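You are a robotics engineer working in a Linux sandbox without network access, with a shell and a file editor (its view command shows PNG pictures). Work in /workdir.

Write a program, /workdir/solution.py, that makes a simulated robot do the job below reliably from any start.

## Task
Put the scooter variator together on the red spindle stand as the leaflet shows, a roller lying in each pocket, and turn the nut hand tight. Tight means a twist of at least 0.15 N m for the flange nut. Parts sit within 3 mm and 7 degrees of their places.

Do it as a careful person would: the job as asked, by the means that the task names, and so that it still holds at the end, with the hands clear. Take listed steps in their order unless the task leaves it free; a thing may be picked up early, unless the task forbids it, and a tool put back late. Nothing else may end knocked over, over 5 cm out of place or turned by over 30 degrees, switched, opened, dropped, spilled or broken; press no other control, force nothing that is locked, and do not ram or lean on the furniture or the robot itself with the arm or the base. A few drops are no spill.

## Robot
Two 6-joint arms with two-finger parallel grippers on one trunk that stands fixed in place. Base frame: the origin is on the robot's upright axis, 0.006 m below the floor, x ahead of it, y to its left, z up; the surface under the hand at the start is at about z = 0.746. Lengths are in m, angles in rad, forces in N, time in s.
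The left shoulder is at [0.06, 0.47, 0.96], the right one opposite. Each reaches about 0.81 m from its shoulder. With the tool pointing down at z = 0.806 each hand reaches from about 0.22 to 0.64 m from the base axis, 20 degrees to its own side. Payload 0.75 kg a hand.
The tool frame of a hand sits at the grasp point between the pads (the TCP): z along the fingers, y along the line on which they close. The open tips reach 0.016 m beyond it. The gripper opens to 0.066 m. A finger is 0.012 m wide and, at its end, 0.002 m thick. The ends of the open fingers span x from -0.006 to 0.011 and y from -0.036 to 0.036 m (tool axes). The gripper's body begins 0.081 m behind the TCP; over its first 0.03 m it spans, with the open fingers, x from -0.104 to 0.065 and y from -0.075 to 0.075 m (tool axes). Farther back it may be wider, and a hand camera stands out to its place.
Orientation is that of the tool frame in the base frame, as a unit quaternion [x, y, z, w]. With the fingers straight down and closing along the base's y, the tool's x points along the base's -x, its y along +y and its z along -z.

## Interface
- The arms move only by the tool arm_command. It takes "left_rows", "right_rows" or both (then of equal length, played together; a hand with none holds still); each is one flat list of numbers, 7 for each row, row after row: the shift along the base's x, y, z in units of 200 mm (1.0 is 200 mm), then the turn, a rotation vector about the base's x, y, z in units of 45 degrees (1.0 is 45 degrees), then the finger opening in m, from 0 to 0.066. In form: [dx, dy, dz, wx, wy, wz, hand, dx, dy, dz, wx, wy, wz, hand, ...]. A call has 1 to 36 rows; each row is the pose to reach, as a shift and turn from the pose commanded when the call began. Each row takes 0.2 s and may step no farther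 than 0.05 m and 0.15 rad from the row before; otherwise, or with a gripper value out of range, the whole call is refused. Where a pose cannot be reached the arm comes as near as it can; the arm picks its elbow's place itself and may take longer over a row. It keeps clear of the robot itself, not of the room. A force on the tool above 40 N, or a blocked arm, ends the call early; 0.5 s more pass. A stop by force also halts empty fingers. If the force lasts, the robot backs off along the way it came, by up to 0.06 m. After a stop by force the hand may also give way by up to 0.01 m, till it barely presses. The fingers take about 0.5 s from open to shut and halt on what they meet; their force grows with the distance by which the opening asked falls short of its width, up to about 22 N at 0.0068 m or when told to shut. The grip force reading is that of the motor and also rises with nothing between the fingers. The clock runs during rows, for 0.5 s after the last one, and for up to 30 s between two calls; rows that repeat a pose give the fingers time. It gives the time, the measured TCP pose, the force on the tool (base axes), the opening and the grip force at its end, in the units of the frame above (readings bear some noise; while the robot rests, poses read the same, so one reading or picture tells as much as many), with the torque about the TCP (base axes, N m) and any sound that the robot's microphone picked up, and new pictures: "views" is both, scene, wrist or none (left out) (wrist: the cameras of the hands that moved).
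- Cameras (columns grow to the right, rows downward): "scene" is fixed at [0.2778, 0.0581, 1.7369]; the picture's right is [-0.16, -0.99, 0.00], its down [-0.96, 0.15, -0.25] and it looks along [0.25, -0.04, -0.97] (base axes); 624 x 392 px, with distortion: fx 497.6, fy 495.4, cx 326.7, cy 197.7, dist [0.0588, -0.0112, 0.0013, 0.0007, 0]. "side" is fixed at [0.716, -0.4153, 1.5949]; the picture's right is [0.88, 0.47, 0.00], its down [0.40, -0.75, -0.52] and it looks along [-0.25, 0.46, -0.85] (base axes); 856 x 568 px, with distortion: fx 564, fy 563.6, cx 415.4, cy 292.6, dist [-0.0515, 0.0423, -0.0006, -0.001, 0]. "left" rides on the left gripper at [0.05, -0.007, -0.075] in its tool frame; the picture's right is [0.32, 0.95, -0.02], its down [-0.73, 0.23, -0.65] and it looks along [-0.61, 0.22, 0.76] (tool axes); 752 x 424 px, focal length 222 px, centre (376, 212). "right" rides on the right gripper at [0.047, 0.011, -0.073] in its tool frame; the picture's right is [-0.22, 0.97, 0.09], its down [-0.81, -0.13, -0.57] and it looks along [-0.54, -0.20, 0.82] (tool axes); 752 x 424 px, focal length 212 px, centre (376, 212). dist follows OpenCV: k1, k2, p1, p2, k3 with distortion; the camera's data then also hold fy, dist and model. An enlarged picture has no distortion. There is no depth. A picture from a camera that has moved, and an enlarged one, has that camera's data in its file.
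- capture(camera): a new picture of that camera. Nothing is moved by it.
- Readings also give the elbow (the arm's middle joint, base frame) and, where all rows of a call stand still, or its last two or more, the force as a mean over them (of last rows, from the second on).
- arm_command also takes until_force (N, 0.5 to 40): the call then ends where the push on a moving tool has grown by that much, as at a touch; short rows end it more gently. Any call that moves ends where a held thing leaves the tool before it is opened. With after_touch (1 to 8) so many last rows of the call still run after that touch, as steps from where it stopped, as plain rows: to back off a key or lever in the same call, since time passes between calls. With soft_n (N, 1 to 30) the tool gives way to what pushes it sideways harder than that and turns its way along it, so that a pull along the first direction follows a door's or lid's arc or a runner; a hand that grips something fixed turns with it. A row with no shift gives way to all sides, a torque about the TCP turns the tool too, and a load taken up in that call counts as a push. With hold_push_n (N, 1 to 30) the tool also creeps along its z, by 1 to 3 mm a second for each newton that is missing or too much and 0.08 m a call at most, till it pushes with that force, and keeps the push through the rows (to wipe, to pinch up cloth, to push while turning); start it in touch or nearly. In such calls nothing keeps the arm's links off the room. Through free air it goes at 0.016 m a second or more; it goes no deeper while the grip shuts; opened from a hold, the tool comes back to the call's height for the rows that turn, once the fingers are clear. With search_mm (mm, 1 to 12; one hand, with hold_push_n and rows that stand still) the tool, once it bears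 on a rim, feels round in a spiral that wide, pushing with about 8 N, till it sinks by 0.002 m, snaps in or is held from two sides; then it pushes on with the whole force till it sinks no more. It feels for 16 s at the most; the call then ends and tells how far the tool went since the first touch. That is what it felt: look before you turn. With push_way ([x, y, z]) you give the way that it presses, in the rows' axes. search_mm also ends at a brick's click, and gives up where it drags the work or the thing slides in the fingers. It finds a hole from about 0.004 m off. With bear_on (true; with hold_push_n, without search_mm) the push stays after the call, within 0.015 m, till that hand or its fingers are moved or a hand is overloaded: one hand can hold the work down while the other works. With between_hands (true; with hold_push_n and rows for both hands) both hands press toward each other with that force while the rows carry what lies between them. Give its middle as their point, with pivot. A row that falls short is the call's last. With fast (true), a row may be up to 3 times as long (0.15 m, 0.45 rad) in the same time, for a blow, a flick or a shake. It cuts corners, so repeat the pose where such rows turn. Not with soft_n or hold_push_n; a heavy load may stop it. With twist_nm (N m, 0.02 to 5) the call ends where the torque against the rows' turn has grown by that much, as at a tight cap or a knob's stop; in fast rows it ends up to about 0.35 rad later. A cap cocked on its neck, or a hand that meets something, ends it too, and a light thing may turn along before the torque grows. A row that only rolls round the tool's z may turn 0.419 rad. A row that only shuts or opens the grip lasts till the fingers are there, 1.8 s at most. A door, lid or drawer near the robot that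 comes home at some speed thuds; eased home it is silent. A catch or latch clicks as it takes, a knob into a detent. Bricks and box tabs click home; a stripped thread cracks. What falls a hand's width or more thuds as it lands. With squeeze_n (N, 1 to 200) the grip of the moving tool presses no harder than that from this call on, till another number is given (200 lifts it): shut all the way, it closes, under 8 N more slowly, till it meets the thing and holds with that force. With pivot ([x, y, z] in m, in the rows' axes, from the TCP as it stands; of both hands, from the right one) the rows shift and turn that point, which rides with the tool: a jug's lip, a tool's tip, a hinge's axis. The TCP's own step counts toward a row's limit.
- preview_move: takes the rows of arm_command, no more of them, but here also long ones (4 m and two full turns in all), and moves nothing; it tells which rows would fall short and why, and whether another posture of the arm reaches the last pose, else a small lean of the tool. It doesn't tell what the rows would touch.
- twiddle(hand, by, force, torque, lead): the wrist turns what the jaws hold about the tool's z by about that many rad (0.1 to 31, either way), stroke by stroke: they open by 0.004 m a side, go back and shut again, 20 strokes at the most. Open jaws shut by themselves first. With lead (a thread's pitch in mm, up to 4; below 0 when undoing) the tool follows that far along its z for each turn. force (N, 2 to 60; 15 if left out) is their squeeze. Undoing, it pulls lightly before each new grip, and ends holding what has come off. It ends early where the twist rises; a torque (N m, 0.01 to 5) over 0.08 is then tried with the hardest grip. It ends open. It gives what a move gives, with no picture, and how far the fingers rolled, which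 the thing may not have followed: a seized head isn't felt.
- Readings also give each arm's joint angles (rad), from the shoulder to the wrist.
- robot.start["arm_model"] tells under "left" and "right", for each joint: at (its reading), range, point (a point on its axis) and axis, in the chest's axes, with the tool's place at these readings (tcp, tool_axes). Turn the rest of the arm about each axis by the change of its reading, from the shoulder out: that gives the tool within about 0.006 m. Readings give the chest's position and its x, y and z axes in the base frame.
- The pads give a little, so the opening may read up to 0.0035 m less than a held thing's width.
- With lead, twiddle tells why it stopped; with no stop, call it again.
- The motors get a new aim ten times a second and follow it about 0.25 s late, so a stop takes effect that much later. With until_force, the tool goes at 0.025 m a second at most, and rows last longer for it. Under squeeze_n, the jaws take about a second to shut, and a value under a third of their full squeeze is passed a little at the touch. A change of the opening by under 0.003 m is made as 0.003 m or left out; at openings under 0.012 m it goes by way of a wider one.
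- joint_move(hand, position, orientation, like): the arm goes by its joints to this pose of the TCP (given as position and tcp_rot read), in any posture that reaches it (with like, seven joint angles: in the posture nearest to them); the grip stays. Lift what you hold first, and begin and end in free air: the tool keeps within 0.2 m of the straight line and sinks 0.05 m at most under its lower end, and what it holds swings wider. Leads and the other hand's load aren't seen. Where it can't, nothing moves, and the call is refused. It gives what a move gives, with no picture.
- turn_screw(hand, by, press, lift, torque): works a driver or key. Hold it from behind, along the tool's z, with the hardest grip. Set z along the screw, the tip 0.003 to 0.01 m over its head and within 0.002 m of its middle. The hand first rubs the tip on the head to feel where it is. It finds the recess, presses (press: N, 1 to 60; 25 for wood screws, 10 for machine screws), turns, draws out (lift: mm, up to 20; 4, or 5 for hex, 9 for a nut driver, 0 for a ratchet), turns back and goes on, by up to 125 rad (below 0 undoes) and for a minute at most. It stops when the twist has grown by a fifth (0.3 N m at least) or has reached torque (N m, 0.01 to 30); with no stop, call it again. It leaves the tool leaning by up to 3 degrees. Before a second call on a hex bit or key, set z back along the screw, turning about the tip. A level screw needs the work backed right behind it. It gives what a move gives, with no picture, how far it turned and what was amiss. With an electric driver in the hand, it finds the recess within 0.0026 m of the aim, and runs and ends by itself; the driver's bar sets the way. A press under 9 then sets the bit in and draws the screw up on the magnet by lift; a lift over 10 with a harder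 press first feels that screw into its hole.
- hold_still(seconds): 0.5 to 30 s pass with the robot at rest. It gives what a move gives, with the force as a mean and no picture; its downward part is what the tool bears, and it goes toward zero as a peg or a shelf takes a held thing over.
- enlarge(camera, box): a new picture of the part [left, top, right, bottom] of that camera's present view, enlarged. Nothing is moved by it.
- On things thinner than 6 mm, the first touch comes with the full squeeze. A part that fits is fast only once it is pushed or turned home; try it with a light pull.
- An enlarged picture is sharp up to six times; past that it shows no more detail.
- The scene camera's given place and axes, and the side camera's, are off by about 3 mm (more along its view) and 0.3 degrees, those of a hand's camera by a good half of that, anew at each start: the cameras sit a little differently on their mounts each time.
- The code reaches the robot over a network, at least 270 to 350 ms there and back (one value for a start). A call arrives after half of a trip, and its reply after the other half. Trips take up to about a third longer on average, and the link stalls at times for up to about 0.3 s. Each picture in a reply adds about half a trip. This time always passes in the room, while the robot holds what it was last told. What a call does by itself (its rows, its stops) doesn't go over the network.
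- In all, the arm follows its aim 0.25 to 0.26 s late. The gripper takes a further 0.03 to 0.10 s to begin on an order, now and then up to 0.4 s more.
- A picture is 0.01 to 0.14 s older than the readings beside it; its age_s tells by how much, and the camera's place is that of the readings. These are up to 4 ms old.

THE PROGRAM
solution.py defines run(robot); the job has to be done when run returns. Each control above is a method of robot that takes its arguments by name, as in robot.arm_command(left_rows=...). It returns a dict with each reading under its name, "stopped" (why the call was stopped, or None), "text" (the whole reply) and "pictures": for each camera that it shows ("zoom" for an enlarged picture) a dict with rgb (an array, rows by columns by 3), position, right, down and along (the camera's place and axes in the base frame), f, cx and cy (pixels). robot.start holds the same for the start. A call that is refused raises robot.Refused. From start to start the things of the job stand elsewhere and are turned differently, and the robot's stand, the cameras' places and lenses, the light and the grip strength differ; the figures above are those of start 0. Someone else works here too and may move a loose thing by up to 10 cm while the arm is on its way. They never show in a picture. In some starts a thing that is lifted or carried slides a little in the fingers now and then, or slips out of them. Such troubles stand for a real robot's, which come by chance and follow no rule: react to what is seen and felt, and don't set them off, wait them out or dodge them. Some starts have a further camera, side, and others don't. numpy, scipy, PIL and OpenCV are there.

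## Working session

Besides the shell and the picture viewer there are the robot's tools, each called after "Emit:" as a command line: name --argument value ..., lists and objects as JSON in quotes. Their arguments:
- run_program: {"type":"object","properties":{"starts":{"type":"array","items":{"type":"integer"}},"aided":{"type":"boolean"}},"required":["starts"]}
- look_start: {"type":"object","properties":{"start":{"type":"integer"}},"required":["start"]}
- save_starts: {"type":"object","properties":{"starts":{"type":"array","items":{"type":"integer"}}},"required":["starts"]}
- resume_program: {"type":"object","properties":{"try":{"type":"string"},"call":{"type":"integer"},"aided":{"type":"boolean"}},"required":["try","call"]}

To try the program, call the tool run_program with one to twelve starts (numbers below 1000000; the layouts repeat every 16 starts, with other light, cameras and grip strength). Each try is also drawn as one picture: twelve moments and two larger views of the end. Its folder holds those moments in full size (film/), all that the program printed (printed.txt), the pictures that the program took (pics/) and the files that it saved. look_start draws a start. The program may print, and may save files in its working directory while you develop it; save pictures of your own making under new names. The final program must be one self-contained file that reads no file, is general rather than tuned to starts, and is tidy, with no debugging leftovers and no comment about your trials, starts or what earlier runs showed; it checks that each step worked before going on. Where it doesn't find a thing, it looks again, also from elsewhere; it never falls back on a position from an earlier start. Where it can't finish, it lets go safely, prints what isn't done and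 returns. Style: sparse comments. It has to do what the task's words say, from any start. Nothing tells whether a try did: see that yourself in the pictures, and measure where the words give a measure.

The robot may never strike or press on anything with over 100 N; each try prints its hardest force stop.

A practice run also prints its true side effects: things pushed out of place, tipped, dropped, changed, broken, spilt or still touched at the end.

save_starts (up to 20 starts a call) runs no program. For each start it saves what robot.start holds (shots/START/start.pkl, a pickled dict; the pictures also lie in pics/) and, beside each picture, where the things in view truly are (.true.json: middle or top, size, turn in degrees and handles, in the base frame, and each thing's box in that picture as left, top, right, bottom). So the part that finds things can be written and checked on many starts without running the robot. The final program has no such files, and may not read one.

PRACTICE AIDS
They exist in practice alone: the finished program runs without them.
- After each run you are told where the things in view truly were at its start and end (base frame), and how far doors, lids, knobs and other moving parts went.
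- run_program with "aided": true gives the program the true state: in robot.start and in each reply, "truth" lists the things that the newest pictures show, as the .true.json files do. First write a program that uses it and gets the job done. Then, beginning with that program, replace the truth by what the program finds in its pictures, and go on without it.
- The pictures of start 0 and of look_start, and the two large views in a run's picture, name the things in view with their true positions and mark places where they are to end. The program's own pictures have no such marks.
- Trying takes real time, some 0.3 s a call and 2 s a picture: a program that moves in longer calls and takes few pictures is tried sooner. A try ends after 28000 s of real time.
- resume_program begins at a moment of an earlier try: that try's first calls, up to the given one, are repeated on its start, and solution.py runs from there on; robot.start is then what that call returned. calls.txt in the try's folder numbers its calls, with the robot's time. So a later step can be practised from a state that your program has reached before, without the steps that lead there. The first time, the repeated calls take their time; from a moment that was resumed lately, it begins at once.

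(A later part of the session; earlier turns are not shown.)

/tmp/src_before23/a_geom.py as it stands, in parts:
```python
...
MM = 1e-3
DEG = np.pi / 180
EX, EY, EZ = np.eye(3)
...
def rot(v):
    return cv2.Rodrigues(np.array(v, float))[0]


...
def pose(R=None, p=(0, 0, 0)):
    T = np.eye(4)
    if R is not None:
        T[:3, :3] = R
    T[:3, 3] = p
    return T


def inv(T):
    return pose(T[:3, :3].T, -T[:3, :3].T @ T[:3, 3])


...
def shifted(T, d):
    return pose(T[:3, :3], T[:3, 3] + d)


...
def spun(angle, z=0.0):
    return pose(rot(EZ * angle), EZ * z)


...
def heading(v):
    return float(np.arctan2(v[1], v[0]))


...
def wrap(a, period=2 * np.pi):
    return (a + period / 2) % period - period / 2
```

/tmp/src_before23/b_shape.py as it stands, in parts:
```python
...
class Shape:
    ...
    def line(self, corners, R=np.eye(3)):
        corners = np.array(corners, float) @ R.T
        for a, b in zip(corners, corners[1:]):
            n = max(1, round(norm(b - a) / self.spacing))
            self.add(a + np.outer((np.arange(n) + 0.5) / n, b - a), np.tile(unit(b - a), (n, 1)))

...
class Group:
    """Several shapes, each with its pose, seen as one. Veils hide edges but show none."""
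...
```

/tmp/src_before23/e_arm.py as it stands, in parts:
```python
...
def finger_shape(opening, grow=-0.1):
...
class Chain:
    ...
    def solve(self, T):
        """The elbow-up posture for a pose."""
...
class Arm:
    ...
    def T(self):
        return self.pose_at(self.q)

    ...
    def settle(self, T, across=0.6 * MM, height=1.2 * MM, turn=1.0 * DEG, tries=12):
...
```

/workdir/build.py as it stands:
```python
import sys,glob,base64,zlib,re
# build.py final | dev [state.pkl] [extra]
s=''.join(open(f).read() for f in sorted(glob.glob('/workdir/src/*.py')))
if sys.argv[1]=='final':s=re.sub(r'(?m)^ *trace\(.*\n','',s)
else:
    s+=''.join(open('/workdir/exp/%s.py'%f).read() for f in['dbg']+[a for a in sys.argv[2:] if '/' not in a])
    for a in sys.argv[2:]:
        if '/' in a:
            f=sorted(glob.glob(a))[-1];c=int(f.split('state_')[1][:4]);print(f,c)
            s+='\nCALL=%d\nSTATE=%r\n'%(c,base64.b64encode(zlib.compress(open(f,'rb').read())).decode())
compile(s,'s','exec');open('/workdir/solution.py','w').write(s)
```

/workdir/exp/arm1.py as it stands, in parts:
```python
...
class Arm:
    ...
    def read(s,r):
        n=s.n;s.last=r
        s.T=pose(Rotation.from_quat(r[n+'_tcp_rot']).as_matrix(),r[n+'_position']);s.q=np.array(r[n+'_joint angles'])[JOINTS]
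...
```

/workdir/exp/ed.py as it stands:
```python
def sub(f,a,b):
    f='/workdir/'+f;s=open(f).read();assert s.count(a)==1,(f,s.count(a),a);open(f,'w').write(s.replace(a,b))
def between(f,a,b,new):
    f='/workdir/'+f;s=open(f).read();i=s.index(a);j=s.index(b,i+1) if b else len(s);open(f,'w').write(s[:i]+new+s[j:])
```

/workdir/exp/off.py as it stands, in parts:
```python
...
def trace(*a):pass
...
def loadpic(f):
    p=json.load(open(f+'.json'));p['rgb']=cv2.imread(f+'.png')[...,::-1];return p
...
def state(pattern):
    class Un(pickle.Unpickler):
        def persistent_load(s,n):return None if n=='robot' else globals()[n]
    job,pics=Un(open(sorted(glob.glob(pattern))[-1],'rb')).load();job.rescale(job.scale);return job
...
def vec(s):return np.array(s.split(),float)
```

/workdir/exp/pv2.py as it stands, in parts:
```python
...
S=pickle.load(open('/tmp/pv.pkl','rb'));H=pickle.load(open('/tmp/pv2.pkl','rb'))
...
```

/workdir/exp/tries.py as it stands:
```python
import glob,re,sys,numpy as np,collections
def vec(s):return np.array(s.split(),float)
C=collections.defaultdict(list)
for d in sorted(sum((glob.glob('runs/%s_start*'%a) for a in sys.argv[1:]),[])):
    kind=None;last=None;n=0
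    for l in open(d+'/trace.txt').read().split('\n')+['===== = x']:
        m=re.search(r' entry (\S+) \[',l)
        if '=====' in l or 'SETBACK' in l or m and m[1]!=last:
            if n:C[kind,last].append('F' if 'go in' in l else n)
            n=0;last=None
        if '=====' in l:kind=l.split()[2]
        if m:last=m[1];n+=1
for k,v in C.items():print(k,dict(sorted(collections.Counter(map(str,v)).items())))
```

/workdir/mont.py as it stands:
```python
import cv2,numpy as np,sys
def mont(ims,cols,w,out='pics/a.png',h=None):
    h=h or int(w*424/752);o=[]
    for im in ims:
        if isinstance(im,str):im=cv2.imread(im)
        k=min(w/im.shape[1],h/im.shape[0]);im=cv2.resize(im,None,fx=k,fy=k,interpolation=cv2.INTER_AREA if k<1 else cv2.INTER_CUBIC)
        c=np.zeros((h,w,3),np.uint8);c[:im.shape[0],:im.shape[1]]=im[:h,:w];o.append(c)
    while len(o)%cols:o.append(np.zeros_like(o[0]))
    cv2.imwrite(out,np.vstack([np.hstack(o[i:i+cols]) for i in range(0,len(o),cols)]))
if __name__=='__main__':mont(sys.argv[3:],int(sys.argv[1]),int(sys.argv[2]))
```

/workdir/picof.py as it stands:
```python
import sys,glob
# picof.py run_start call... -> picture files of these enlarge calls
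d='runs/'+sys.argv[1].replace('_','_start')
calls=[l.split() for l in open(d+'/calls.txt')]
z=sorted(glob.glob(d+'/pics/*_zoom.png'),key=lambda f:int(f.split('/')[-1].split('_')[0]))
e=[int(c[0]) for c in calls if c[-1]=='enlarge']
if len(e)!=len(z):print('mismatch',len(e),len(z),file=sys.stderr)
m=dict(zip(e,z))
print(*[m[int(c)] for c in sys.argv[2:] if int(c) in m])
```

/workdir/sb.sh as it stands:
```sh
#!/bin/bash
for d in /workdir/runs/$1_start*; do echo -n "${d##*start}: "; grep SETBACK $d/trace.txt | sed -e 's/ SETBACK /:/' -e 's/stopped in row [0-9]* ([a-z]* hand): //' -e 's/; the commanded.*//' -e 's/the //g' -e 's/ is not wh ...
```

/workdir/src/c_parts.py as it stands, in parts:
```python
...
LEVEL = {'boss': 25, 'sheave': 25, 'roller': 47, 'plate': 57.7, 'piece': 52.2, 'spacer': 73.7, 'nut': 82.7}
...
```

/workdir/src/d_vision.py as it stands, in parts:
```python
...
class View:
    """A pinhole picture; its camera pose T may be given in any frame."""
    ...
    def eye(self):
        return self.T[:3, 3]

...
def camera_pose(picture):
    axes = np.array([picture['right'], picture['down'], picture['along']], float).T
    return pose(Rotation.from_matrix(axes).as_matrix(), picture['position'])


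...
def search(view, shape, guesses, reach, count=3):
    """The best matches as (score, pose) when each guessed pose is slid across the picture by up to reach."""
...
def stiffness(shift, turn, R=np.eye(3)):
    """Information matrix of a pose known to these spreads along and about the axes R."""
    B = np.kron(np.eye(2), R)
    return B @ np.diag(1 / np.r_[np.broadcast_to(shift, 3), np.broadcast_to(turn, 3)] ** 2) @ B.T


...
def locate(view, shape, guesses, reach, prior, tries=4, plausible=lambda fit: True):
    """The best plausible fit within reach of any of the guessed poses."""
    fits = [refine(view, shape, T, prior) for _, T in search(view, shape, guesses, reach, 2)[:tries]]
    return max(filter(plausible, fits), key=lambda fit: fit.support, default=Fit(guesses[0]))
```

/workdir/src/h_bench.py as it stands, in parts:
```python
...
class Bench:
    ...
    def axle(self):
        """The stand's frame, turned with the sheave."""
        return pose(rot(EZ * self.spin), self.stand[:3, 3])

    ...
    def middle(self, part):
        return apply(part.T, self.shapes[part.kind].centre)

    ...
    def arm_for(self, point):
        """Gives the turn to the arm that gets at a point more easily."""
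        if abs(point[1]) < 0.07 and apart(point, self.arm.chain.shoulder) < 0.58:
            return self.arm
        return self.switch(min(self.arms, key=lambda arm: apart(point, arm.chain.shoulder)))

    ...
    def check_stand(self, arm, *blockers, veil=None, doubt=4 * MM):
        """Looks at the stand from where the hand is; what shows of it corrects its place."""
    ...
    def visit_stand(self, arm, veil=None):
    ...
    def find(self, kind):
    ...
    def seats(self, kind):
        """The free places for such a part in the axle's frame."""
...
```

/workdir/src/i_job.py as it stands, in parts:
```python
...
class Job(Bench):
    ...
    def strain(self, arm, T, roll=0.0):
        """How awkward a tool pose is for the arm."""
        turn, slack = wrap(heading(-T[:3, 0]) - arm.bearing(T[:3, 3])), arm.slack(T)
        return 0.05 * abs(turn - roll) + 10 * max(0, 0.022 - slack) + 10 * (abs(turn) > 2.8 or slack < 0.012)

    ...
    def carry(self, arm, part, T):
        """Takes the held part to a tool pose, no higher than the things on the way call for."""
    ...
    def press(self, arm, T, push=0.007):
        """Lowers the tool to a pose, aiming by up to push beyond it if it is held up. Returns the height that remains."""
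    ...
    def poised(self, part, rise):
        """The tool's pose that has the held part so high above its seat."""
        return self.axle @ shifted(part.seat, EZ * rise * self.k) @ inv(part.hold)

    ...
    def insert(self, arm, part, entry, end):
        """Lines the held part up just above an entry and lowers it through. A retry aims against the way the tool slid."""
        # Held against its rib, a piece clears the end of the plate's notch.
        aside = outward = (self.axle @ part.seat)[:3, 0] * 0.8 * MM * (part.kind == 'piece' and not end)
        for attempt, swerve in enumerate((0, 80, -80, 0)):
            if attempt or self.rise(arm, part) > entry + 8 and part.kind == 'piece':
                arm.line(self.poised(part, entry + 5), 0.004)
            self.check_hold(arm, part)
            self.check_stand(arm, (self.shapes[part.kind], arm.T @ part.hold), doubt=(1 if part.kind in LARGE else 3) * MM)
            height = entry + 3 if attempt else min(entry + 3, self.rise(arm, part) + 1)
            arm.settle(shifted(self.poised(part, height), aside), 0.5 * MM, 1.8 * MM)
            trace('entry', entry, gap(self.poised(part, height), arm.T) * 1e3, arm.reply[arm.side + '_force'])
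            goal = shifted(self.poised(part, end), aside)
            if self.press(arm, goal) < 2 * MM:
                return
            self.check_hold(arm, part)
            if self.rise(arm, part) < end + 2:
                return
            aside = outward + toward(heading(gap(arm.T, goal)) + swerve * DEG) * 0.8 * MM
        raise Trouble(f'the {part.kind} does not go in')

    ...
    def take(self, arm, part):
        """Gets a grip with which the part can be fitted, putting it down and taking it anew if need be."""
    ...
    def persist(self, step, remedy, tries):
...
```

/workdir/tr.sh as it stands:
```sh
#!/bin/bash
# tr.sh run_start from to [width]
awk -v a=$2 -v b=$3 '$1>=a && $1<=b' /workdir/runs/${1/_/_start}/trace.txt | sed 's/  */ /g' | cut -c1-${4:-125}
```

```bash
cd /workdir && rm -rf /tmp/src_25 && cp -r src /tmp/src_25 && ./sb.sh 025; python3 exp/tries.py 025; grep -h "twists" runs/025_start*/trace.txt | cut -c1-150; for d in runs/025_start*; do grep -hiE "thud|crack|sound|heard|click" $d/trace.txt | cut -c1-140 | sed "s|^|${d##*start} |"; done | head -20
```

```text
144: 445:SLIP,
145: 180:SLIP,519:SLIP,570:piece gone,639:piece gone,677:piece gone,
146: 
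147: 
148: 
149: 172:SLIP,
150: 206:SLIP,229:SLIP,
151: 310:roller gone,370:roller gone,485:SLIP,
152: 
153: 191:boss gone,281:roller gone,350:roller gone,364:roller gone,428:roller gone,467:roller gone,657:piece stuck,734:piece stuck,812:piece stuck,894:piece gone,
158: 414:SLIP,
159: 336:roller gone,502:SLIP,
('boss', '71') {'1': 12}
('sheave', '71') {'1': 12}
('sheave', '35') {'1': 12}
('roller', '12') {'1': 64, '2': 7, '3': 1}
('plate', '38.3') {'1': 12}
('plate', '22.3') {'1': 9, '2': 1, '3': 2}
('piece', '19.3') {'1': 36}
('piece', '8') {'1': 32, '2': 4, 'F': 3}
('spacer', '22.3') {'1': 12}
('spacer', '6.3') {'1': 12}
('nut', '13.3') {'1': 12}
786 twists [0.12, 0.15, 0.18, 0.24, 0.29, 0.33, 0.33] 0.0175 0.017
885 twists [0.11, 0.14, 0.26, 0.23, 0.32, 0.31, 0.37] 0.0174 0.0172
744 twists [0.22, 0.23, 0.29, 0.33, 0.36] 0.0175 0.0175
755 twists [0.17, 0.23, 0.23, 0.31, 0.31, 0.35] 0.0174 0.0171
725 twists [0.17, 0.22, 0.23, 0.26, 0.25, 0.39] 0.0168 0.0168
797 twists [0.19, 0.23, 0.25, 0.33, 0.4] 0.0175 0.0173
822 twists [0.15, 0.19, 0.2, 0.19, 0.27, 0.27, 0.33, 0.36] 0.0168 0.0168
763 twists [0.14, 0.17, 0.16, 0.23, 0.27, 0.33, 0.36] 0.0174 0.0173
721 twists [0.15, 0.21, 0.28, 0.31, 0.33] 0.0179 0.0177
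1071 twists [0.25, 0.23, 0.28, 0.33, 0.4] 0.0178 0.0178
750 twists [0.15, 0.16, 0.22, 0.24, 0.25, 0.3, 0.31, 0.27, 0.23] 0.0188 0.0177
879 twists [0.19, 0.24, 0.25, 0.29, 0.27, 0.26, 0.21] 0.0189 0.0175
```

```bash
cd /workdir && ./tr.sh 025_153 570 665 150 | grep -v "hold change" | cut -c1-110; echo ...; ./tr.sh 025_153 812 900 150 | grep -vE "hold change|press|cheapest" | cut -c1-110 | head -40
```

```text
570 press 0 [ 0. -0.2 0.2 0. 4.8 -4.3] [1.1, -1.6, 2.6] 0.0252
575 locate group 0.83 0.70 565 [300.2 -8.8 754. ] d [ 0.4 1.1 -0.5] [-0.2 -0.1 0.1]
575 locate plate 0.84 0.86 376 [299.6 -8.2 811.2] d [ -0.6 0.5 -19.6] [-0.1 0.1 -0.6]
576 locate plate 0.84 0.75 328 [299.7 -8.3 811. ] d [-0.5 0.5 -0.1] [-0.1 0. 0.1]
576 RESULT plate 0.8436 0.7513 [-0.5 0.5 -0.1] 0.07952 -0.5808
576 ===== piece 1.361
579 locate group 0.78 0.71 925 [299.7 -9.2 752.8] d [-0.5 -0.5 -1.2] [-0.3 -0.2 -0.3]
582 recognise piece 0.94 0.86 166 [ 480.5 -201.1 763.7] 0.07027
582 locate piece 0.94 0.86 165 [ 480.5 -201.1 763.8] d [ 1.1 -0.2 -0.9] [ 0. 0. -0.2]
582 cheapest piece 0.07061
582 grasp piece 0.004135 [ 0.5 0.7 1.4 0.1 1. -1.3] True 0
585 locate piece 0.95 0.90 187 [ 480.7 -201.5 762.8] d [ 0.3 -0.5 -0.9] [-0.1 0.2 0.1]
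585 cheapest piece 0.07123
585 grasp piece 0.2231 [ 0.5 0.7 1.4 0.1 1. -1.3] True 0
589 shut 17.8 18.79 32.9 [ 0.9 -0.5 0.8] [-0.8, -0.5, 0.7]
591 locate piece 0.81 0.63 132 [ 480.9 -201.6 785.3] d [0.6 0. 0.1] [-0.5 0.1 -0.1]
597 locate piece 0.94 0.86 132 [276.8 -42.3 829.6] d [-0. 0. 0.2] [ 0.3 -0.1 0. ]
598 locate group 0.73 0.68 704 [300.2 -9.1 752.3] d [ 0.5 0.1 -0.5] [-0.1 -0.2 0.6]
601 entry 19.3 [ 0.5 0.1 -0.1 6.9 -2.3 -0.8] [4.6, 7.3, -2.7]
602 press 3.098 [ 0.6 1.3 4.9 8.1 -3.7 0. ] [0.5, 1.1, 3.2] 0.0178
603 press 0 [ 0.6 0.7 0.7 4.5 -0.9 -1.4] [-0.2, -0.9, 3.2] 0.0178
604 locate piece 0.91 0.80 129 [278.9 -41.4 815.6] d [-0. -0. 0.] [-0.1 0.1 -0. ]
605 locate group 0.73 0.65 646 [300. -9.2 752.2] d [-0.2 -0.1 -0. ] [-0.2 -0.2 0.2]
606 entry 8 [-0.4 -0.8 0.9 -6. 4.3 0.2] [-0.3, 0.1, -1.3]
607 press 3.75 [ 1.1 1.5 7.4 5.3 -2.8 1.3] [0.3, -1.2, 9.9] 0.0178
608 press 0 [ 1.3 1.7 7.1 11.8 -5.9 1.8] [-0.5, 0.8, 15.8] 0.0178
609 press 1.071 [ 1.2 1.7 7.1 10.1 -6.9 1.7] [-3.1, -7.9, 12.2] 0.0178
610 press -1.911 [ 1.2 1.8 7.1 11.8 -5.9 1.8] [-0.9, -2.1, 16.2] 0.0178
612 locate piece 0.92 0.82 119 [278.6 -41.3 811.5] d [-0. 0. 0.] [ 0.1 0.1 -0. ]
614 locate piece 0.90 0.79 128 [278.1 -42.6 814.7] d [ 0. 0. -0.] [ 0. -0.1 0. ]
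615 locate group 0.71 0.64 632 [299.8 -9.5 752.4] d [-0.2 -0.2 0.2] [-0.2 -0.1 0.3]
627 entry 8 [-0.2 -1. 0.5 -8.9 6.6 -3.2] [-1.6, -2.6, 1.4]
628 press 3.37 [ 0.3 0.4 7.3 0.5 3.1 -2. ] [1.2, 2.6, 9.6] 0.0178
629 press 0 [ 0.4 0.6 7. 1.6 1.4 -1.9] [-0.5, -0.6, 14.8] 0.0178
630 press 0.9777 [ 0.5 0.7 7. 1.5 1.4 -1.9] [1.5, 3.1, 13.0] 0.0178
631 press -2.022 [ 0.4 0.8 7. 3.3 2.4 -1.8] [-0.1, -2.4, 15.2] 0.0178
633 locate piece 0.89 0.78 133 [277.5 -44.1 811.7] d [ 0.1 -0. 0.1] [-0. -0.3 -0.1]
635 locate piece 0.90 0.78 133 [277.6 -43.9 816.7] d [ 0. 0. -0.] [-0. -0. -0.]
636 locate group 0.71 0.65 621 [299.6 -9.4 752.6] d [-0.3 0.1 0.2] [-0.2 -0. 0.4]
641 entry 8 [ -0.1 -1. 0.2 -10.9 2.9 -4.2] [2.6, 6.1, -0.5]
642 press 3.098 [-0.2 0.4 7.1 -3.6 2.8 -3.3] [-0.1, 0.5, 9.6] 0.0178
643 press 0 [ 0.2 1. 6.8 5.6 -0.9 -2.8] [0.3, 0.8, 15.9] 0.0178
644 press 0.7631 [ 0.3 1.2 6.8 6.7 -2.6 -2.7] [2.4, 2.5, 14.0] 0.0178
645 press -2.224 [ 0.2 1.4 6.6 9.4 -3.3 -2.5] [-0.3, -0.2, 18.5] 0.0178
647 locate piece 0.87 0.73 132 [278.3 -43.3 811.4] d [ 0.2 -0.1 0.1] [-0.4 -0.8 -0.2]
649 locate piece 0.92 0.83 131 [277.5 -43.8 818.5] d [-0. 0. 0.] [0.1 0.1 0.1]
650 locate group 0.69 0.64 654 [299.6 -9.5 752.8] d [ 0.1 -0.2 0.2] [-0.2 0. -0.2]
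651 entry 8 [-0.8 -0.7 1.4 -1.8 6.2 1. ] [-1.7, -2.9, 1.1]
652 press 4.257 [ 0.5 0.5 6.6 2.5 -0.3 2. ] [2.9, 4.8, 11.4] 0.0178
653 press 0 [0.5 0.6 6.4 4.2 0.8 2.1] [1.7, 1.9, 15.2] 0.0178
654 press 0.3865 [ 0.5 0.7 6.4 5.2 -1. 2.2] [0.3, 0.5, 14.0] 0.0178
655 press -2.601 [ 0.6 0.8 6.1 9.7 -0.6 2.4] [0.0, 0.1, 17.6] 0.0178
657 locate piece 0.92 0.82 118 [277.8 -43.2 811.2] d [ 0.2 -0.1 0.1] [-0.4 -0.7 -0.2]
657 SETBACK the piece does not go in
663 locate group 0.74 0.72 937 [299.2 -9.7 753.1] d [-0.4 -0.1 0.4] [-0.4 0.1 0.1]
663 locate piece 0.00 0.00 0 [280.7 25.7 804.8] d [ 0. 0. -9.9] [0. 0. 0.]
663 locate piece 0.91 0.70 116 [278.2 -43.9 814.5] d [ 0.4 -0.5 -0.2] [-3.6 -2.9 0.2]
664 locate piece 0.98 0.96 116 [278.2 -43.8 813.4] d [ 0.4 -0.4 8.6] [-3.5 -2.6 0.1]
664 RESULT piece 0.978 0.959 [ 0.4 -0.4 8.6] 4.386 0.2124
664 locate piece 0.00 0.00 0 [339.2 -11.4 804.8] d [ 0. 0. -9.9] [0. 0. 0.]
664 ===== piece 1.2
...
812 locate piece 0.94 0.87 128 [279.1 -44.1 811. ] d [ 0.4 -0.2 0.3] [-0.8 -1.5 -0.1]
812 SETBACK the piece does not go in
818 locate group 0.74 0.69 939 [298.9 -9.2 753. ] d [-0.3 0.1 0.2] [-0.3 0.3 -0.7]
818 locate piece 0.00 0.00 0 [279.1 25.4 804.6] d [ 0. 0. -9.9] [0. 0. 0.]
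818 locate piece 0.94 0.84 102 [278.3 -44. 815.1] d [-0.5 -0.2 0.6] [-3.8 0.8 0.1]
819 locate piece 0.96 0.94 103 [278.8 -44.1 813.4] d [-0. -0.3 8.8] [-4.7 -0.8 -0.1]
819 RESULT piece 0.9647 0.9413 [-0. -0.3 8.8] 4.782 -0.1404
819 locate piece 0.00 0.00 0 [338.9 -9.4 804.6] d [ 0. 0. -9.9] [0. 0. 0.]
819 ===== piece 1.2
821 recognise piece 0.71 0.62 192 [281.1 -45.8 814.3] 13.73
821 locate piece 0.90 0.84 192 [279.7 -44.7 813.5] d [ 0.8 -0.6 0.1] [-0.4 -1.3 -0.1]
821 grasp piece 5.302 [ 1.1 0.6 1.4 -0. 1.2 0.1] True 0
824 locate piece 0.89 0.76 179 [279.1 -44.8 812.6] d [-0.6 -0.1 -0.9] [-0.2 -0.1 0. ]
824 grasp piece 5.44 [ 1.1 0.6 1.4 -0. 1.2 0.1] True 0
828 shut 17.8 18.79 33.1 [-0.5 -0.3 -1.3] [-2.0, -5.7, 3.0]
829 locate piece 0.93 0.84 114 [278.5 -44.5 812.1] d [-0.9 0.5 -0.3] [-0.1 0.3 -0.2]
830 locate group 0.71 0.64 604 [298.9 -9.2 752.1] d [-0.1 0.1 -0.8] [-0. 0.2 -0.6]
833 entry 8 [-0.2 -0.9 -0. -7.2 -0.9 2.9] [-0.1, 0.1, -1.6]
839 locate group 0.77 0.71 941 [298.7 -9.4 753. ] d [-0.2 -0.2 0.9] [-0.3 0.4 0.3]
839 locate piece 0.00 0.00 0 [279. 25.4 804.7] d [ 0. 0. -9.9] [0. 0. 0.]
839 locate piece 0.87 0.72 102 [277.3 -44.9 808.1] d [-1. -1.1 -6.5] [-3.3 1.7 -0.2]
840 locate piece 0.94 0.91 93 [277.7 -43.9 805.8] d [-0.6 -0. 1.2] [-0. 0.7 0.2]
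840 RESULT piece 0.9395 0.9095 [-0.6 -0. 1.2] 0.698 -0.04669
840 locate piece 0.00 0.00 0 [338.6 -9.8 804.7] d [ 0. 0. -9.9] [0. 0. 0.]
840 ===== piece 1.664
843 recognise piece 0.94 0.87 166 [ 522. -263.7 754.1] 0.2654
843 locate piece 0.95 0.89 166 [ 522. -263.7 754. ] d [ 2. -0.5 -1.6] [ 0.4 0.3 -0.3]
843 grasp piece 0.1326 [0.4 0.8 1.4 0.1 1. 1. ] True 0
846 locate piece 0.95 0.93 171 [ 522.2 -263.5 753. ] d [ 0.2 0.2 -1.1] [-0. 0.2 -0.1]
846 grasp piece 0.009014 [0.4 0.8 1.4 0.1 1. 1. ] True 0
849 shut 17.8 18.79 33.1 [0.1 0.3 0.7] [3.3, 2.2, 4.9]
851 locate piece 0.92 0.85 117 [ 521.5 -263.7 774.9] d [ 0.1 0.1 -0.1] [-0. 0.5 -0.2]
858 locate piece 0.80 0.60 117 [279.6 25.8 829.5] d [-0.1 0.1 -0.1] [ 0.3 0.2 -0.1]
859 locate group 0.76 0.67 538 [299.4 -8.9 752.5] d [ 0.7 0.5 -0.6] [-0.2 0.1 -0.2]
863 entry 19.3 [ 0.1 -0.3 -0.8 -2. 1.8 2.3] [0.5, 0.5, -5.1]
867 locate piece 0.90 0.81 117 [280.8 25.8 814.1] d [ 0. -0.1 0.1] [-0.2 0.1 0.1]
868 locate group 0.77 0.69 488 [299.1 -8.6 752.2] d [-0.2 0.4 -0.3] [-0.1 0.1 -1.2]
880 entry 8 [ 0.9 0.4 -0.6 7.6 -3.5 -3.4] [0.9, 0.2, -1.2]
889 locate group 0.73 0.69 944 [299.1 -8.2 752.6] d [-0. 0.3 0.5] [ 0.2 0.2 -2. ]
889 locate piece 0.71 0.50 158 [281.7 26.7 807.6] d [ 0.2 -1. -6.5] [1.2 0.2 1. ]
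```

```bash
cd /workdir && grep -E "seen piece|===== piece|SETBACK|recognise piece" runs/025_start145/trace.txt | sed 's/  */ /g' | cut -c1-110; grep -E "seen boss|===== boss|recognise boss" runs/025_start153/trace.txt | sed 's/  */ /g' | cut -c1-110
```

```text
67 seen piece 1.073 [ 519.3 -152.3 754.8] 0.05099 [] False
101 seen piece 1.907 [ 452.7 -316.2 754.9] 0.05844 [] True
112 seen piece 1.181 [ 526.5 -147.8 756.5] 0.151 [('piece', 1.07)] False
117 seen piece 0.9863 [ 773.7 -169.4 749.3] 26.73 [] False
126 seen piece 1.747 [ 520.8 -329. 755.7] 0.1967 [] True
180 SETBACK stopped in row 8 (left hand): the held thing left the tool; the commanded pose is now the measured
461 ===== piece 1.907
467 recognise piece 0.84 0.69 157 [ 452.7 -316.5 747.5] 0.05586
507 ===== piece 1.747
510 recognise piece 0.82 0.73 158 [ 521.5 -328.9 748. ] 0.1766
519 SETBACK stopped in row 10 (right hand): the held thing left the tool; the commanded pose is now the measur
529 seen piece 1.23 [ 525.5 -148.7 756.4] 0.06242 [('piece', 1.18)] False
530 ===== piece 1.23
533 recognise piece 0.85 0.60 202 [ 527.5 -147.9 747. ] 0.118
568 ===== piece 0.9863
570 recognise piece 0.29 0.00 133 [ 773.6 -169.7 749.3] 30.84
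570 SETBACK the piece is not where it was
587 seen piece 1.055 [ 473.6 -152.7 756.3] 179.8 [] False
587 ===== piece 1.055
589 recognise piece 0.66 0.46 128 [ 474.2 -152.6 763.1] 179.8
592 recognise piece 0.69 0.59 171 [ 474.3 -152.6 762.5] 179.8
616 recognise piece 0.81 0.53 170 [ 316.2 -274.3 746.3] 89.97
639 recognise piece 0.35 0.11 198 [ 315.6 -142.2 745.1] 90
639 SETBACK the piece is not where it was
650 seen piece 1.569 [ 310.2 -127.9 748.4] 89.98 [] False
650 ===== piece 1.569
653 recognise piece 0.83 0.72 136 [ 314.3 -133.4 746.1] 90.07
674 recognise piece 0.83 0.62 168 [ 282.4 -234.1 746.1] 90.07
677 SETBACK the piece is not where it was
688 seen piece 1.58 [ 249.9 -280.3 750.3] 63.12 [] False
688 ===== piece 1.58
691 recognise piece 0.76 0.60 191 [ 246.1 -286. 742.1] 62.81
711 recognise piece 0.87 0.68 158 [ 287.6 -149.9 737.2] 0.06589
144 seen boss 1.728 [654.6 191. 776.3] 0.4174 [] False
185 ===== boss 1.728
191 recognise boss 0.27 0.10 254 [645.6 177.5 754.9] 17.23
199 seen boss 1.634 [651.4 174.7 775. ] 0.3801 [] False
199 ===== boss 1.634
202 recognise boss 0.88 0.81 266 [652.7 172.5 758.6] 0.3744
```

```bash
cd /workdir && python3 mont.py 2 750 $(python3 picof.py 025_153 576 664 819 840) && ./tr.sh 025_153 664 838 150 | grep -E "press|entry|RESULT" | cut -c1-90
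```

```text
664 RESULT piece 0.978 0.959 [ 0.4 -0.4 8.6] 4.386 0.2124
676 entry 8 [ -0.5 -0.8 0.7 -12.8 -2.4 -0.2] [-0.6, -1.2, -1.8]
677 press 1.826 [ 0.3 1.1 6.9 7.1 -4.2 -0.6] [1.3, 0.0, 14.8] 0.0178
678 press 0 [ 0.4 1.2 6.8 7.2 -4.2 -3.3] [-1.6, -2.7, 14.2] 0.0178
679 press 0.7559 [ 0.4 1.3 6.8 7.2 -4.2 -3.3] [-2.9, -4.4, 13.2] 0.0178
680 press -2.244 [ 0.5 1.4 6.6 8.3 -5.9 -3.2] [-2.0, -3.5, 17.5] 0.0178
697 entry 8 [ 0.1 -0.7 1.8 -10.8 8.1 -2.6] [2.9, 4.4, -1.9]
698 press 4.669 [ 0.6 0.1 7.4 0.6 1.3 -1.2] [3.4, 4.7, 3.6] 0.0178
699 press 0 [ 0.8 0.4 6.7 5.5 -2.8 -3.6] [2.0, 2.0, 15.4] 0.0178
700 press 0.7117 [ 0.8 0.4 6.9 5.4 -2.8 -0.9] [0.7, 0.0, 10.8] 0.0178
701 press -2.089 [ 0.8 0.5 6.5 8.2 -3.5 -0.7] [0.9, 1.5, 18.4] 0.0178
707 entry 8 [-0.2 -1.2 1.6 -4.7 1.6 1.6] [0.8, 1.2, 4.4]
708 press 4.486 [-0.1 0.5 6.7 -3.4 0.3 0.6] [0.3, 4.5, 12.1] 0.0178
709 press 0 [ 0.1 0.7 6.5 -0.7 -0.4 -2. ] [0.3, -0.9, 17.2] 0.0178
710 press 0.4907 [ 0.2 0.8 6.5 0.4 -2.1 -1.9] [1.8, 2.2, 15.0] 0.0178
711 press -2.497 [ 0.3 1.1 6.4 3.2 -2.7 -3.6] [-1.2, -0.2, 20.1] 0.0178
728 entry 8 [ -0.2 -0.7 0.8 -10.1 10.4 -0.1] [-0.3, -0.8, 2.1]
729 press 3.674 [ 1. 0.6 6.9 -1.3 4.3 -1.9] [5.5, 6.5, 9.7] 0.0178
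730 press 0 [ 1.1 0.5 6.6 5.3 1.4 -0.7] [2.4, 3.1, 16.2] 0.0178
731 press 0.5999 [ 1.1 0.5 6.6 5.3 1.4 -0.7] [0.6, -0.4, 14.9] 0.0178
732 press -2.4 [ 1.1 0.6 6.5 4.7 -1.4 -3.4] [0.6, 0.5, 18.1] 0.0178
741 RESULT piece 0.9647 0.9467 [-0.1 -0. 8.3] 2.04 0.1276
754 entry 8 [ -0.2 -0.8 -0.3 -12.5 2.5 0.7] [-1.2, -2.1, -0.1]
755 press 0.3226 [ 0.7 1.2 6.3 1.3 -0.7 1.9] [-0.4, 0.3, 15.8] 0.0178
756 press 0 [ 0.7 1.4 6.1 5.1 -3. 2.2] [0.1, -0.1, 16.1] 0.0178
757 press 0.09989 [ 0.9 1.6 6.1 5.1 -3.1 2.2] [-0.4, -0.6, 15.8] 0.0178
758 press -2.9 [ 1. 1.8 6.1 7.9 -3.8 -0.3] [-1.6, -2.2, 15.6] 0.0178
772 entry 8 [-0.2 -0.9 1.2 -6.9 1.1 5.3] [-0.1, -0.1, -2.9]
773 press 4.029 [ 0.8 0.7 6.9 -2.8 -0.9 -0. ] [0.9, 2.3, 7.1] 0.0178
774 press 0 [ 0.9 0.8 6.6 -1.6 -2.7 -2.7] [-0.3, -1.0, 13.5] 0.0178
775 press 0.6436 [ 1. 0.9 6.5 -1.6 -2.7 -2.7] [1.7, 2.3, 14.1] 0.0178
776 press -2.457 [ 0.7 1.2 6.2 -0.5 -4.4 -2.5] [0.4, 1.5, 18.3] 0.0178
785 entry 8 [-0.3 -0.8 0.9 0.5 4.5 2.4] [-0.7, -0.1, 3.5]
786 press 3.774 [ 0.1 0.4 6.6 -0.6 -0.7 4.9] [0.0, 2.4, 9.6] 0.0178
787 press 0 [ 0.1 0.5 6.3 0.5 -2.4 3.2] [-0.6, 1.0, 15.6] 0.0178
788 press 0.343 [ 0.2 0.5 6.3 0.5 -2.3 3.2] [-0.2, 0.2, 14.6] 0.0178
789 press -2.657 [ 0.3 0.7 6.2 2.2 -1.3 -1.2] [-0.8, -2.4, 18.6] 0.0178
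806 entry 8 [-0.5 -0.7 0.4 -4.8 4.9 -1.2] [1.8, 2.1, -1.2]
807 press 3.317 [ 0.1 -0.4 6.6 -3.5 3.5 -4.9] [1.1, -0.2, 12.5] 0.0178
808 press 0 [ 0.1 -0.3 6.3 -0.7 2.9 -4.8] [1.3, -0.5, 17.7] 0.0178
809 press 0.3218 [ 0.1 -0.2 6.3 0.4 1.2 -4.7] [1.1, 0.6, 15.2] 0.0178
810 press -2.666 [ 0.3 0.4 5.7 3.1 0.6 -2.8] [-0.4, -1.7, 19.7] 0.0178
819 RESULT piece 0.9647 0.9413 [-0. -0.3 8.8] 4.782 -0.1404
833 entry 8 [-0.2 -0.9 -0. -7.2 -0.9 2.9] [-0.1, 0.1, -1.6]
834 press 1.014 [ 0.1 -0. 0.4 -0.2 3.9 1.6] [1.0, 0.8, 3.8] 0.0178
```

View /workdir/pics/a.png

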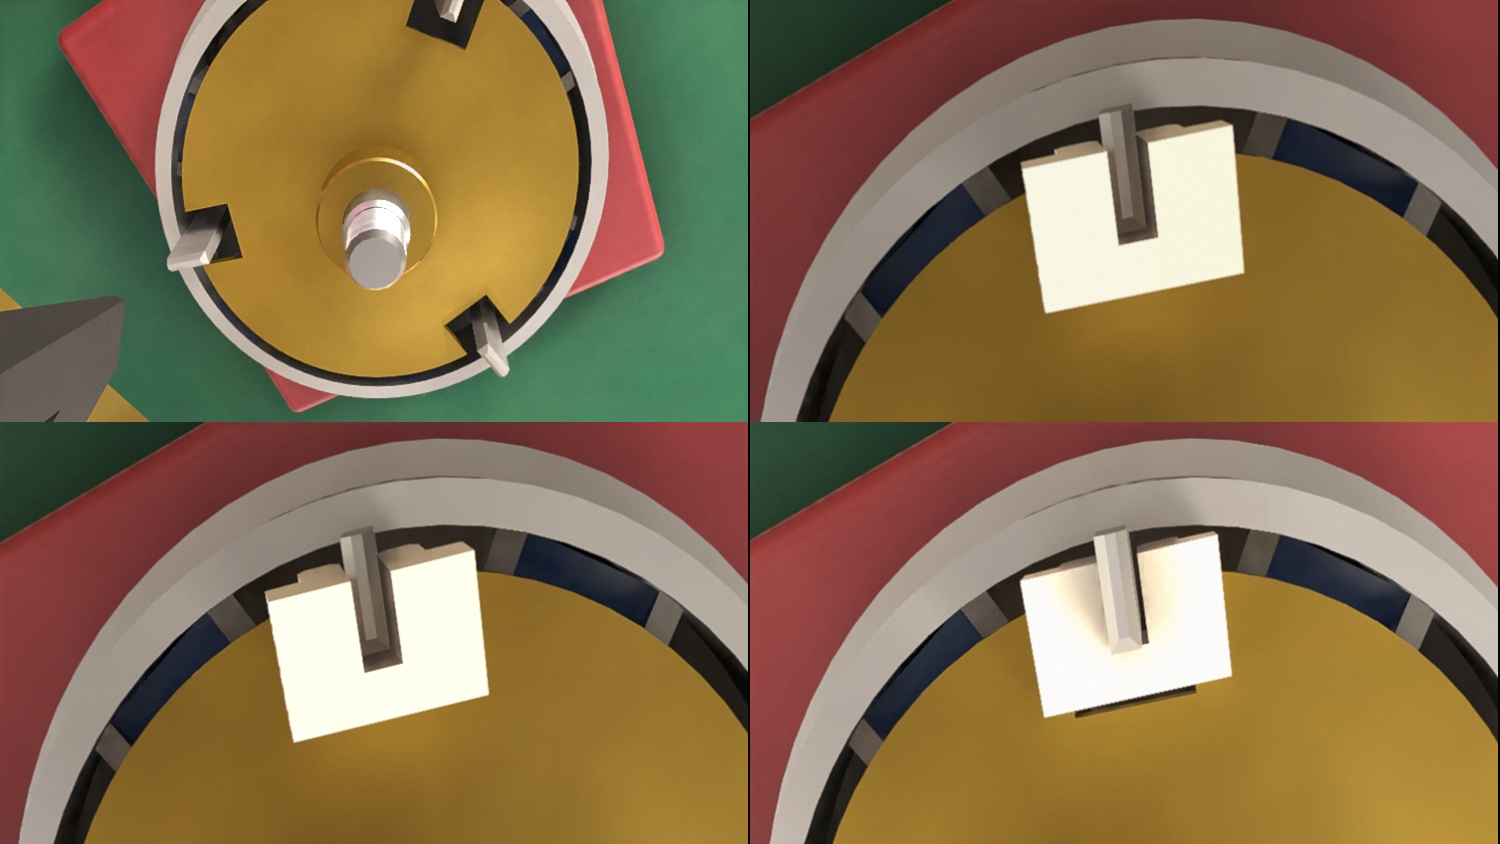

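```bash
cd /workdir && python3 - <<'EOF'
exec(open('/workdir/exp/ed.py').read())
sub('src/i_job.py',"""            goal = shifted(self.poised(part, end), aside)
            if self.press(arm, goal) < 2 * MM:
""","""            goal = shifted(self.poised(part, end), aside)
            if self.press(arm, shifted(goal, outward * (2 + attempt))) < 2 * MM:
""")
EOF
cat > exp/t_pieces.py <<'EOF'
def rest(job):
    for n in range(len(job.fitted),12):job.persist(partial(job.build,n+1),job.recover,5)
    print(len(job.fitted))
EOF
python3 build.py dev t_pieces 'runs/025_start153/state_*_9.pkl'
```

```text
runs/025_start153/state_0576_9.pkl 576
```

Emit:
resume_program --try "025_start153" --call 576

```text
start 153: the program ran to its end; ended at 1278 s after 130 calls; force stops 0; side effects: none; picture: runs/026_start153/film.png
truly, at the start (base frame, m): spindle stand middle [0.539, 0.053, 0.797], turned 157.0 degrees; drive boss middle [0.655, 0.166, 0.776], turned 28.0 degrees; sliding sheave middle [0.515, 0.377, 0.782], turned -107.0 degrees; blue roller middle [0.463, -0.063, 0.768], turned -104.0 degrees; blue roller middle [0.449, -0.119, 0.768], turned -104.0 degrees; blue roller middle [0.506, -0.088, 0.768], turned 78.0 degrees; blue roller middle [0.496, -0.131, 0.768], turned -104.0 degrees; blue roller middle [0.557, -0.086, 0.768], turned -104.0 degrees; blue roller middle [0.543, -0.143, 0.768], turned -104.0 degrees; ramp plate middle [0.674, 0.326, 0.766], turned -143.0 degrees; slide piece middle [0.562, -0.241, 0.767], turned -19.0 degrees; slide piece middle [0.479, -0.198, 0.767], turned -77.0 degrees; slide piece middle [0.522, -0.266, 0.757], turned -36.0 degrees; spacer middle [0.478, 0.247, 0.763], turned -22.0 degrees; flange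 nut middle [0.529, 0.193, 0.764], turned 161.0 degrees; roller board middle [0.493, -0.141, 0.755], turned -104.0 degrees
truly, at the end (base frame, m): spindle stand middle [0.299, -0.012, 0.797], turned 162.0 degrees; drive boss middle [0.299, -0.012, 0.792], turned -5.0 degrees; sliding sheave middle [0.299, -0.012, 0.798], turned -152.0 degrees; blue roller middle [0.321, -0.025, 0.796], turned -32.0 degrees; blue roller middle [0.3, 0.014, 0.796], turned -92.0 degrees; blue roller middle [0.322, 0.0, 0.796], turned 28.0 degrees; blue roller middle [0.298, -0.037, 0.796], turned -92.0 degrees; blue roller middle [0.277, -0.023, 0.796], turned -152.0 degrees; blue roller middle [0.278, 0.002, 0.796], turned -32.0 degrees; ramp plate middle [0.299, -0.012, 0.814], turned -152.0 degrees; slide piece middle [0.339, -0.013, 0.809], turned -4.0 degrees; slide piece middle [0.278, -0.046, 0.809], turned -121.0 degrees; slide piece middle [0.28, 0.024, 0.809], turned 118.0 degrees; spacer middle [0.478, 0.247, 0.763], turned -22.0 degrees; flange nut middle [0.529, 0.193, 0.764], turned 161.0 degrees; roller board middle [0.492, -0.146, 0.755], turned -102.0 degrees
12
calls 706 sim 1275 real 203 cpu 19 1 setbacks
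```

```bash
cd /workdir && ./tr.sh 026_153 576 900 150 | grep -E "press|entry|RESULT|SETB" | cut -c1-90
```

```text
602 entry 19.3 [ 0.2 0.3 -0.8 7.2 -1.6 -0.6] [3.8, 6.5, -0.7]
603 press 2.415 [ 0.2 0.9 3.4 3. -1.5 -1.7] [0.1, -0.1, 3.6] 0.0178
604 press 0 [ 0.1 0.2 0.8 2.1 0.5 -1.4] [0.8, 1.6, 3.1] 0.0178
605 press 0 [ 0. -0.3 0.9 0.4 -0.5 -3.2] [-1.6, -5.0, 0.1] 0.0178
606 press -3 [ 1.1 1.5 -1.6 6.2 -6.4 -3.6] [0.0, -0.1, 2.5] 0.0178
610 entry 8 [-0.5 -0.9 -1. -5.1 -0.2 -0.8] [1.9, 4.1, -4.8]
611 press 0.8617 [ 0.4 1.2 1.9 7.1 -4.2 0.9] [1.0, 2.5, 3.4] 0.0178
612 press 0 [ 0.3 1.2 1.6 7.1 -4.2 0.9] [-0.7, -3.6, 1.7] 0.0178
613 press -3 [ 0.4 1.1 -0.5 6.2 -2.3 1.1] [-1.1, -2.5, 5.7] 0.0178
620 RESULT piece 0.92 0.9003 [-0.7 -0. 1.2] 1.112 0.2539
643 entry 19.3 [-0.2 -0.3 -0.5 -1.8 2.6 2.4] [-3.6, -8.3, 1.3]
644 press 2.664 [-0.3 -1.5 0.3 -8.4 7.1 -3.7] [-2.7, -5.2, 1.6] 0.0178
649 entry 8 [-0.1 0.2 0.7 -1.7 5.8 -2.6] [-2.3, -5.1, -2.2]
650 press 3.584 [ 1.4 -1.4 4. -4.5 0.9 -4.5] [-0.1, -2.0, 2.8] 0.0178
651 press 0 [ 1.6 -1.3 0. -2.7 0.1 -3.9] [0.4, -1.7, 3.3] 0.0178
657 RESULT piece 0.8018 0.7324 [0.4 0.3 0.6] 0.1814 0.8375
658 RESULT piece 0.917 0.8829 [ 0.4 -1.1 1.3] 2.893 -0.4374
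661 SETBACK the piece is not where it was
667 RESULT piece 0.7834 0.7081 [0.3 0.2 0.6] 0.237 0.9017
668 RESULT piece 0.9362 0.9163 [-0. -0.9 1.3] 0.8154 -0.2412
692 entry 19.3 [-0.2 0.3 0.6 -2.8 -2.9 3.7] [0.9, 2.9, -1.7]
693 press 3.758 [ 0.7 -0.2 4. 3.4 1.5 1.1] [0.3, 1.1, 3.4] 0.0178
694 press 0 [ 0.4 -0.1 0.2 3.5 1.6 1.7] [1.0, 2.0, 3.2] 0.0178
696 entry 8 [ 0.3 0.1 0.4 10.3 0.1 3.5] [1.0, 2.0, 3.2]
697 press 3.269 [-1.3 0.4 3.7 0.8 4.2 2.5] [-7.2, -9.2, 0.1] 0.0178
698 press 0 [-1.2 0.8 0. 6.9 2.4 3.4] [0.3, 0.4, 3.0] 0.0178
704 RESULT piece 0.7986 0.6438 [-0.8 -0.1 0.7] 0.1409 0.8837
705 RESULT piece 0.9355 0.9239 [ 0. -0.8 1.3] 0.7134 1.057
706 RESULT piece 0.845 0.6625 [-0.2 -0.4 1. ] 0.2693 -1.804
```

```bash
cd /workdir && cat > exp/t_bias.py <<'EOF'
def rest(job):
    part=job.find('piece');arm=job.arm_for(job.middle(part));job.visit_stand(arm);job.target=part;job.take(arm,part)
    for seat in job.seats('piece'):
        part.seat=seat
        if job.strain(arm,job.poised(part,30))>1:continue
        job.carry(arm,part,job.poised(part,31));out={0:'',2:''}
        for i in range(12):
            b=(0,2)[i%2]
            job.insert(arm,part,19.3,11)
            o=(job.axle@seat)[:3,0]*.8*MM
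            job.check_stand(arm,(job.shapes['piece'],arm.T@part.hold),doubt=3*MM)
            arm.settle(shifted(job.poised(part,11),o),.5*MM,1.8*MM)
            out[b]+='.' if job.press(arm,shifted(job.poised(part,0),o*(1+b)))<2*MM else 'X'
            arm.line(job.poised(part,31),.004)
        print(round(heading((job.axle@seat)[:3,0])/DEG),out)
EOF
python3 build.py dev t_bias 'runs/025_start153/state_*_9.pkl'
```

```text
runs/025_start153/state_0576_9.pkl 576
```

Emit:
resume_program --try "025_start153" --call 576

```text
start 153: the program ran to its end; ended at 1914 s after 661 calls; force stops 0; side effects: cv slide1 is still touched; picture: runs/027_start153/film.png
truly, at the start (base frame, m): spindle stand middle [0.539, 0.053, 0.797], turned 157.0 degrees; drive boss middle [0.655, 0.166, 0.776], turned 28.0 degrees; sliding sheave middle [0.515, 0.377, 0.782], turned -107.0 degrees; blue roller middle [0.463, -0.063, 0.768], turned -104.0 degrees; blue roller middle [0.449, -0.119, 0.768], turned -104.0 degrees; blue roller middle [0.506, -0.088, 0.768], turned 78.0 degrees; blue roller middle [0.496, -0.131, 0.768], turned -104.0 degrees; blue roller middle [0.557, -0.086, 0.768], turned -104.0 degrees; blue roller middle [0.543, -0.143, 0.768], turned -104.0 degrees; ramp plate middle [0.674, 0.326, 0.766], turned -143.0 degrees; slide piece middle [0.562, -0.241, 0.767], turned -19.0 degrees; slide piece middle [0.479, -0.198, 0.767], turned -77.0 degrees; slide piece middle [0.522, -0.266, 0.757], turned -36.0 degrees; spacer middle [0.478, 0.247, 0.763], turned -22.0 degrees; flange nut middle [0.529, 0.193, 0.764], turned 161.0 degrees; roller board middle [0.493, -0.141, 0.755], turned -104.0 degrees
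truly, at the end (base frame, m): spindle stand middle [0.299, -0.012, 0.797], turned 162.0 degrees; sliding sheave middle [0.299, -0.012, 0.798], turned -151.0 degrees; blue roller middle [0.321, 0.0, 0.796], turned 29.0 degrees; ramp plate middle [0.299, -0.012, 0.814], turned -145.0 degrees; slide piece middle [0.565, -0.243, 0.767], turned -17.0 degrees; slide piece middle [0.338, -0.014, 0.839], turned -2.0 degrees; slide piece middle [0.522, -0.266, 0.757], turned -36.0 degrees; spacer middle [0.478, 0.247, 0.763], turned -22.0 degrees; flange nut middle [0.529, 0.193, 0.764], turned 161.0 degrees; roller board middle [0.492, -0.146, 0.755], turned -102.0 degrees; sheave board middle [0.575, 0.278, 0.754], turned -101.0 degrees
109 {0: '..XX..', 2: '..XX..'}
-128 {0: '.X....', 2: 'XX....'}
-3 {0: '.....X', 2: '.....X'}
calls 1237 sim 1914 real 1282 cpu 40 0 setbacks
```

```bash
cd /workdir && export OMP_NUM_THREADS=1 OPENBLAS_NUM_THREADS=1 && head -3 runs/027_start153/calls.txt; ls runs/027_start153/pics | wc -l; grep -c enlarge runs/027_start153/calls.txt; ls runs/027_start153/pics | head -12; cat > exp/turn.py <<'EOF'
exec(open('/workdir/exp/off.py').read())
def study(d,job):
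    L=open(d+'/trace.txt').read().split('\n');kind='piece' if '027' in d else None
    z=sorted(glob.glob(d+'/pics/*_zoom.png'),key=lambda f:int(f.split('/')[-1].split('_')[0]))
    cs=[int(l.split()[0]) for l in open(d+'/calls.txt') if l.split()[-1]=='enlarge'];M=dict(zip(cs[::-1],z[::-1]))
    for i,l in enumerate(L):
        if '=====' in l:kind=l.split()[2]
        m=re.search(r'^(\d+) +locate (piece|group) .*?\[(.*?)\]',l)
        if m:
            if m[2]=='piece':P=vec(m[3])*MM
            else:G=vec(m[3])*MM;c=int(m[1])
        if kind=='piece' and ' entry 8 ' in l:
            pr=[]
            for l2 in L[i+1:]:
                m2=re.search(r'press \S+ \[(.*?)\]',l2)
                if not m2:break
                pr.append(vec(m2[1]))
            p=loadpic(M[c][:-4]);C=camera_pose(p)
            arm=job.arms[1];arm.q=arm.chain.solve(C@inv(arm.given_mount));v=View(p,arm.T@arm.mount)
            a=heading(P-G);k=job.k;S=job.shapes
            v.blockers=[(finger_shape(.0178,.7),arm.T),(S['piece'],pose(rot(EZ*a),P))]
            res=[]
            for who,other in(('sheave','plate'),('plate','sheave')):
                g=Group([(S[who],spun(0,LEVEL[who]*k)),(S['spindle'],np.eye(4))],[(S[other],spun(0,LEVEL[other]*k))])
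                f=locate(v,g,[pose(rot(EZ*(a+b*DEG)),G) for b in(-6,-3,0,3,6)],.003,stiffness(MM,[.2*DEG,.2*DEG,10*DEG]),8)
                res.append(wrap(heading(f.T[:3,0])-a)/DEG)
            print(c,'at %4d sheave %.1f plate %.1f diff %.1f'%(a/DEG,*res,res[1]-res[0]),'FAIL' if pr[-1][2]>2 else '')
for d,s in [a.split(':') for a in sys.argv[1:]]:study('runs/'+d,state('runs/%s/state_*_9.pkl'%s))
EOF
python3 exp/turn.py 027_start153:025_start153 025_start153:025_start153 023_start5003:023_start5003
```

```text
1 1.1 s joint_move
2 5.3 s arm_command
3 6.4 s joint_move
238
275
1007_zoom.json
1007_zoom.png
1008_zoom.json
1008_zoom.png
1023_zoom.json
1023_zoom.png
1029_zoom.json
1029_zoom.png
1030_zoom.json
1030_zoom.png
1038_zoom.json
1038_zoom.png
605 at -123 sheave 0.1 plate -1.0 diff -1.2 FAIL
615 at -123 sheave 0.4 plate -1.8 diff -2.3 FAIL
636 at -122 sheave 0.2 plate 1.3 diff 1.2 FAIL
650 at -122 sheave 0.2 plate -4.5 diff -4.6 FAIL
674 at -121 sheave -0.4 plate 3.5 diff 3.8 FAIL
685 at -122 sheave -0.2 plate -5.0 diff -4.8 FAIL
706 at -121 sheave -0.4 plate -3.2 diff -2.7 FAIL
716 at -121 sheave -0.4 plate -3.3 diff -2.9 FAIL
752 at -120 sheave -4.8 plate -4.0 diff 0.8 FAIL
763 at -120 sheave 0.2 plate -2.1 diff -2.3 FAIL
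781 at -119 sheave -0.4 plate -3.0 diff -2.6 FAIL
794 at -119 sheave -0.5 plate 0.2 diff 0.6 FAIL
830 at -120 sheave -0.7 plate -0.0 diff 0.7 
868 at  118 sheave 0.1 plate 0.2 diff 0.1 
929 at   -3 sheave 0.1 plate -1.2 diff -1.3 
562 at   61 sheave 0.3 plate 0.2 diff -0.1 
602 at -178 sheave -4.1 plate -0.2 diff 3.9 FAIL
614 at  179 sheave -0.1 plate 0.2 diff 0.2 FAIL
626 at  177 sheave -3.4 plate -0.6 diff 2.8 FAIL
636 at  177 sheave -0.0 plate -0.7 diff -0.7 FAIL
664 at  172 sheave 0.8 plate 1.7 diff 0.9 FAIL
679 at  164 sheave -5.4 plate -4.7 diff 0.8 FAIL
691 at  161 sheave 0.4 plate -0.4 diff -0.8 
759 at  -76 sheave -0.4 plate 3.8 diff 4.2 
```

```bash
cd /workdir && grep -B1 -m1 "SETBACK the piece does" runs/023_start143/trace.txt >/dev/null; ./tr.sh 023_143 736 744 80 | grep group; python3 mont.py 2 750 $(python3 picof.py 025_153 605 663 818) $(python3 picof.py 023_5003 652) $(python3 picof.py 023_143 742) $(ls runs/027_start153/pics/12*_zoom.png | tail -1)
```

```text
742 locate group 0.71 0.66 947 [314.7 0.8 733.5] d [0.2 0. 0.3] [-0.2 -0.2 -1.2]
```

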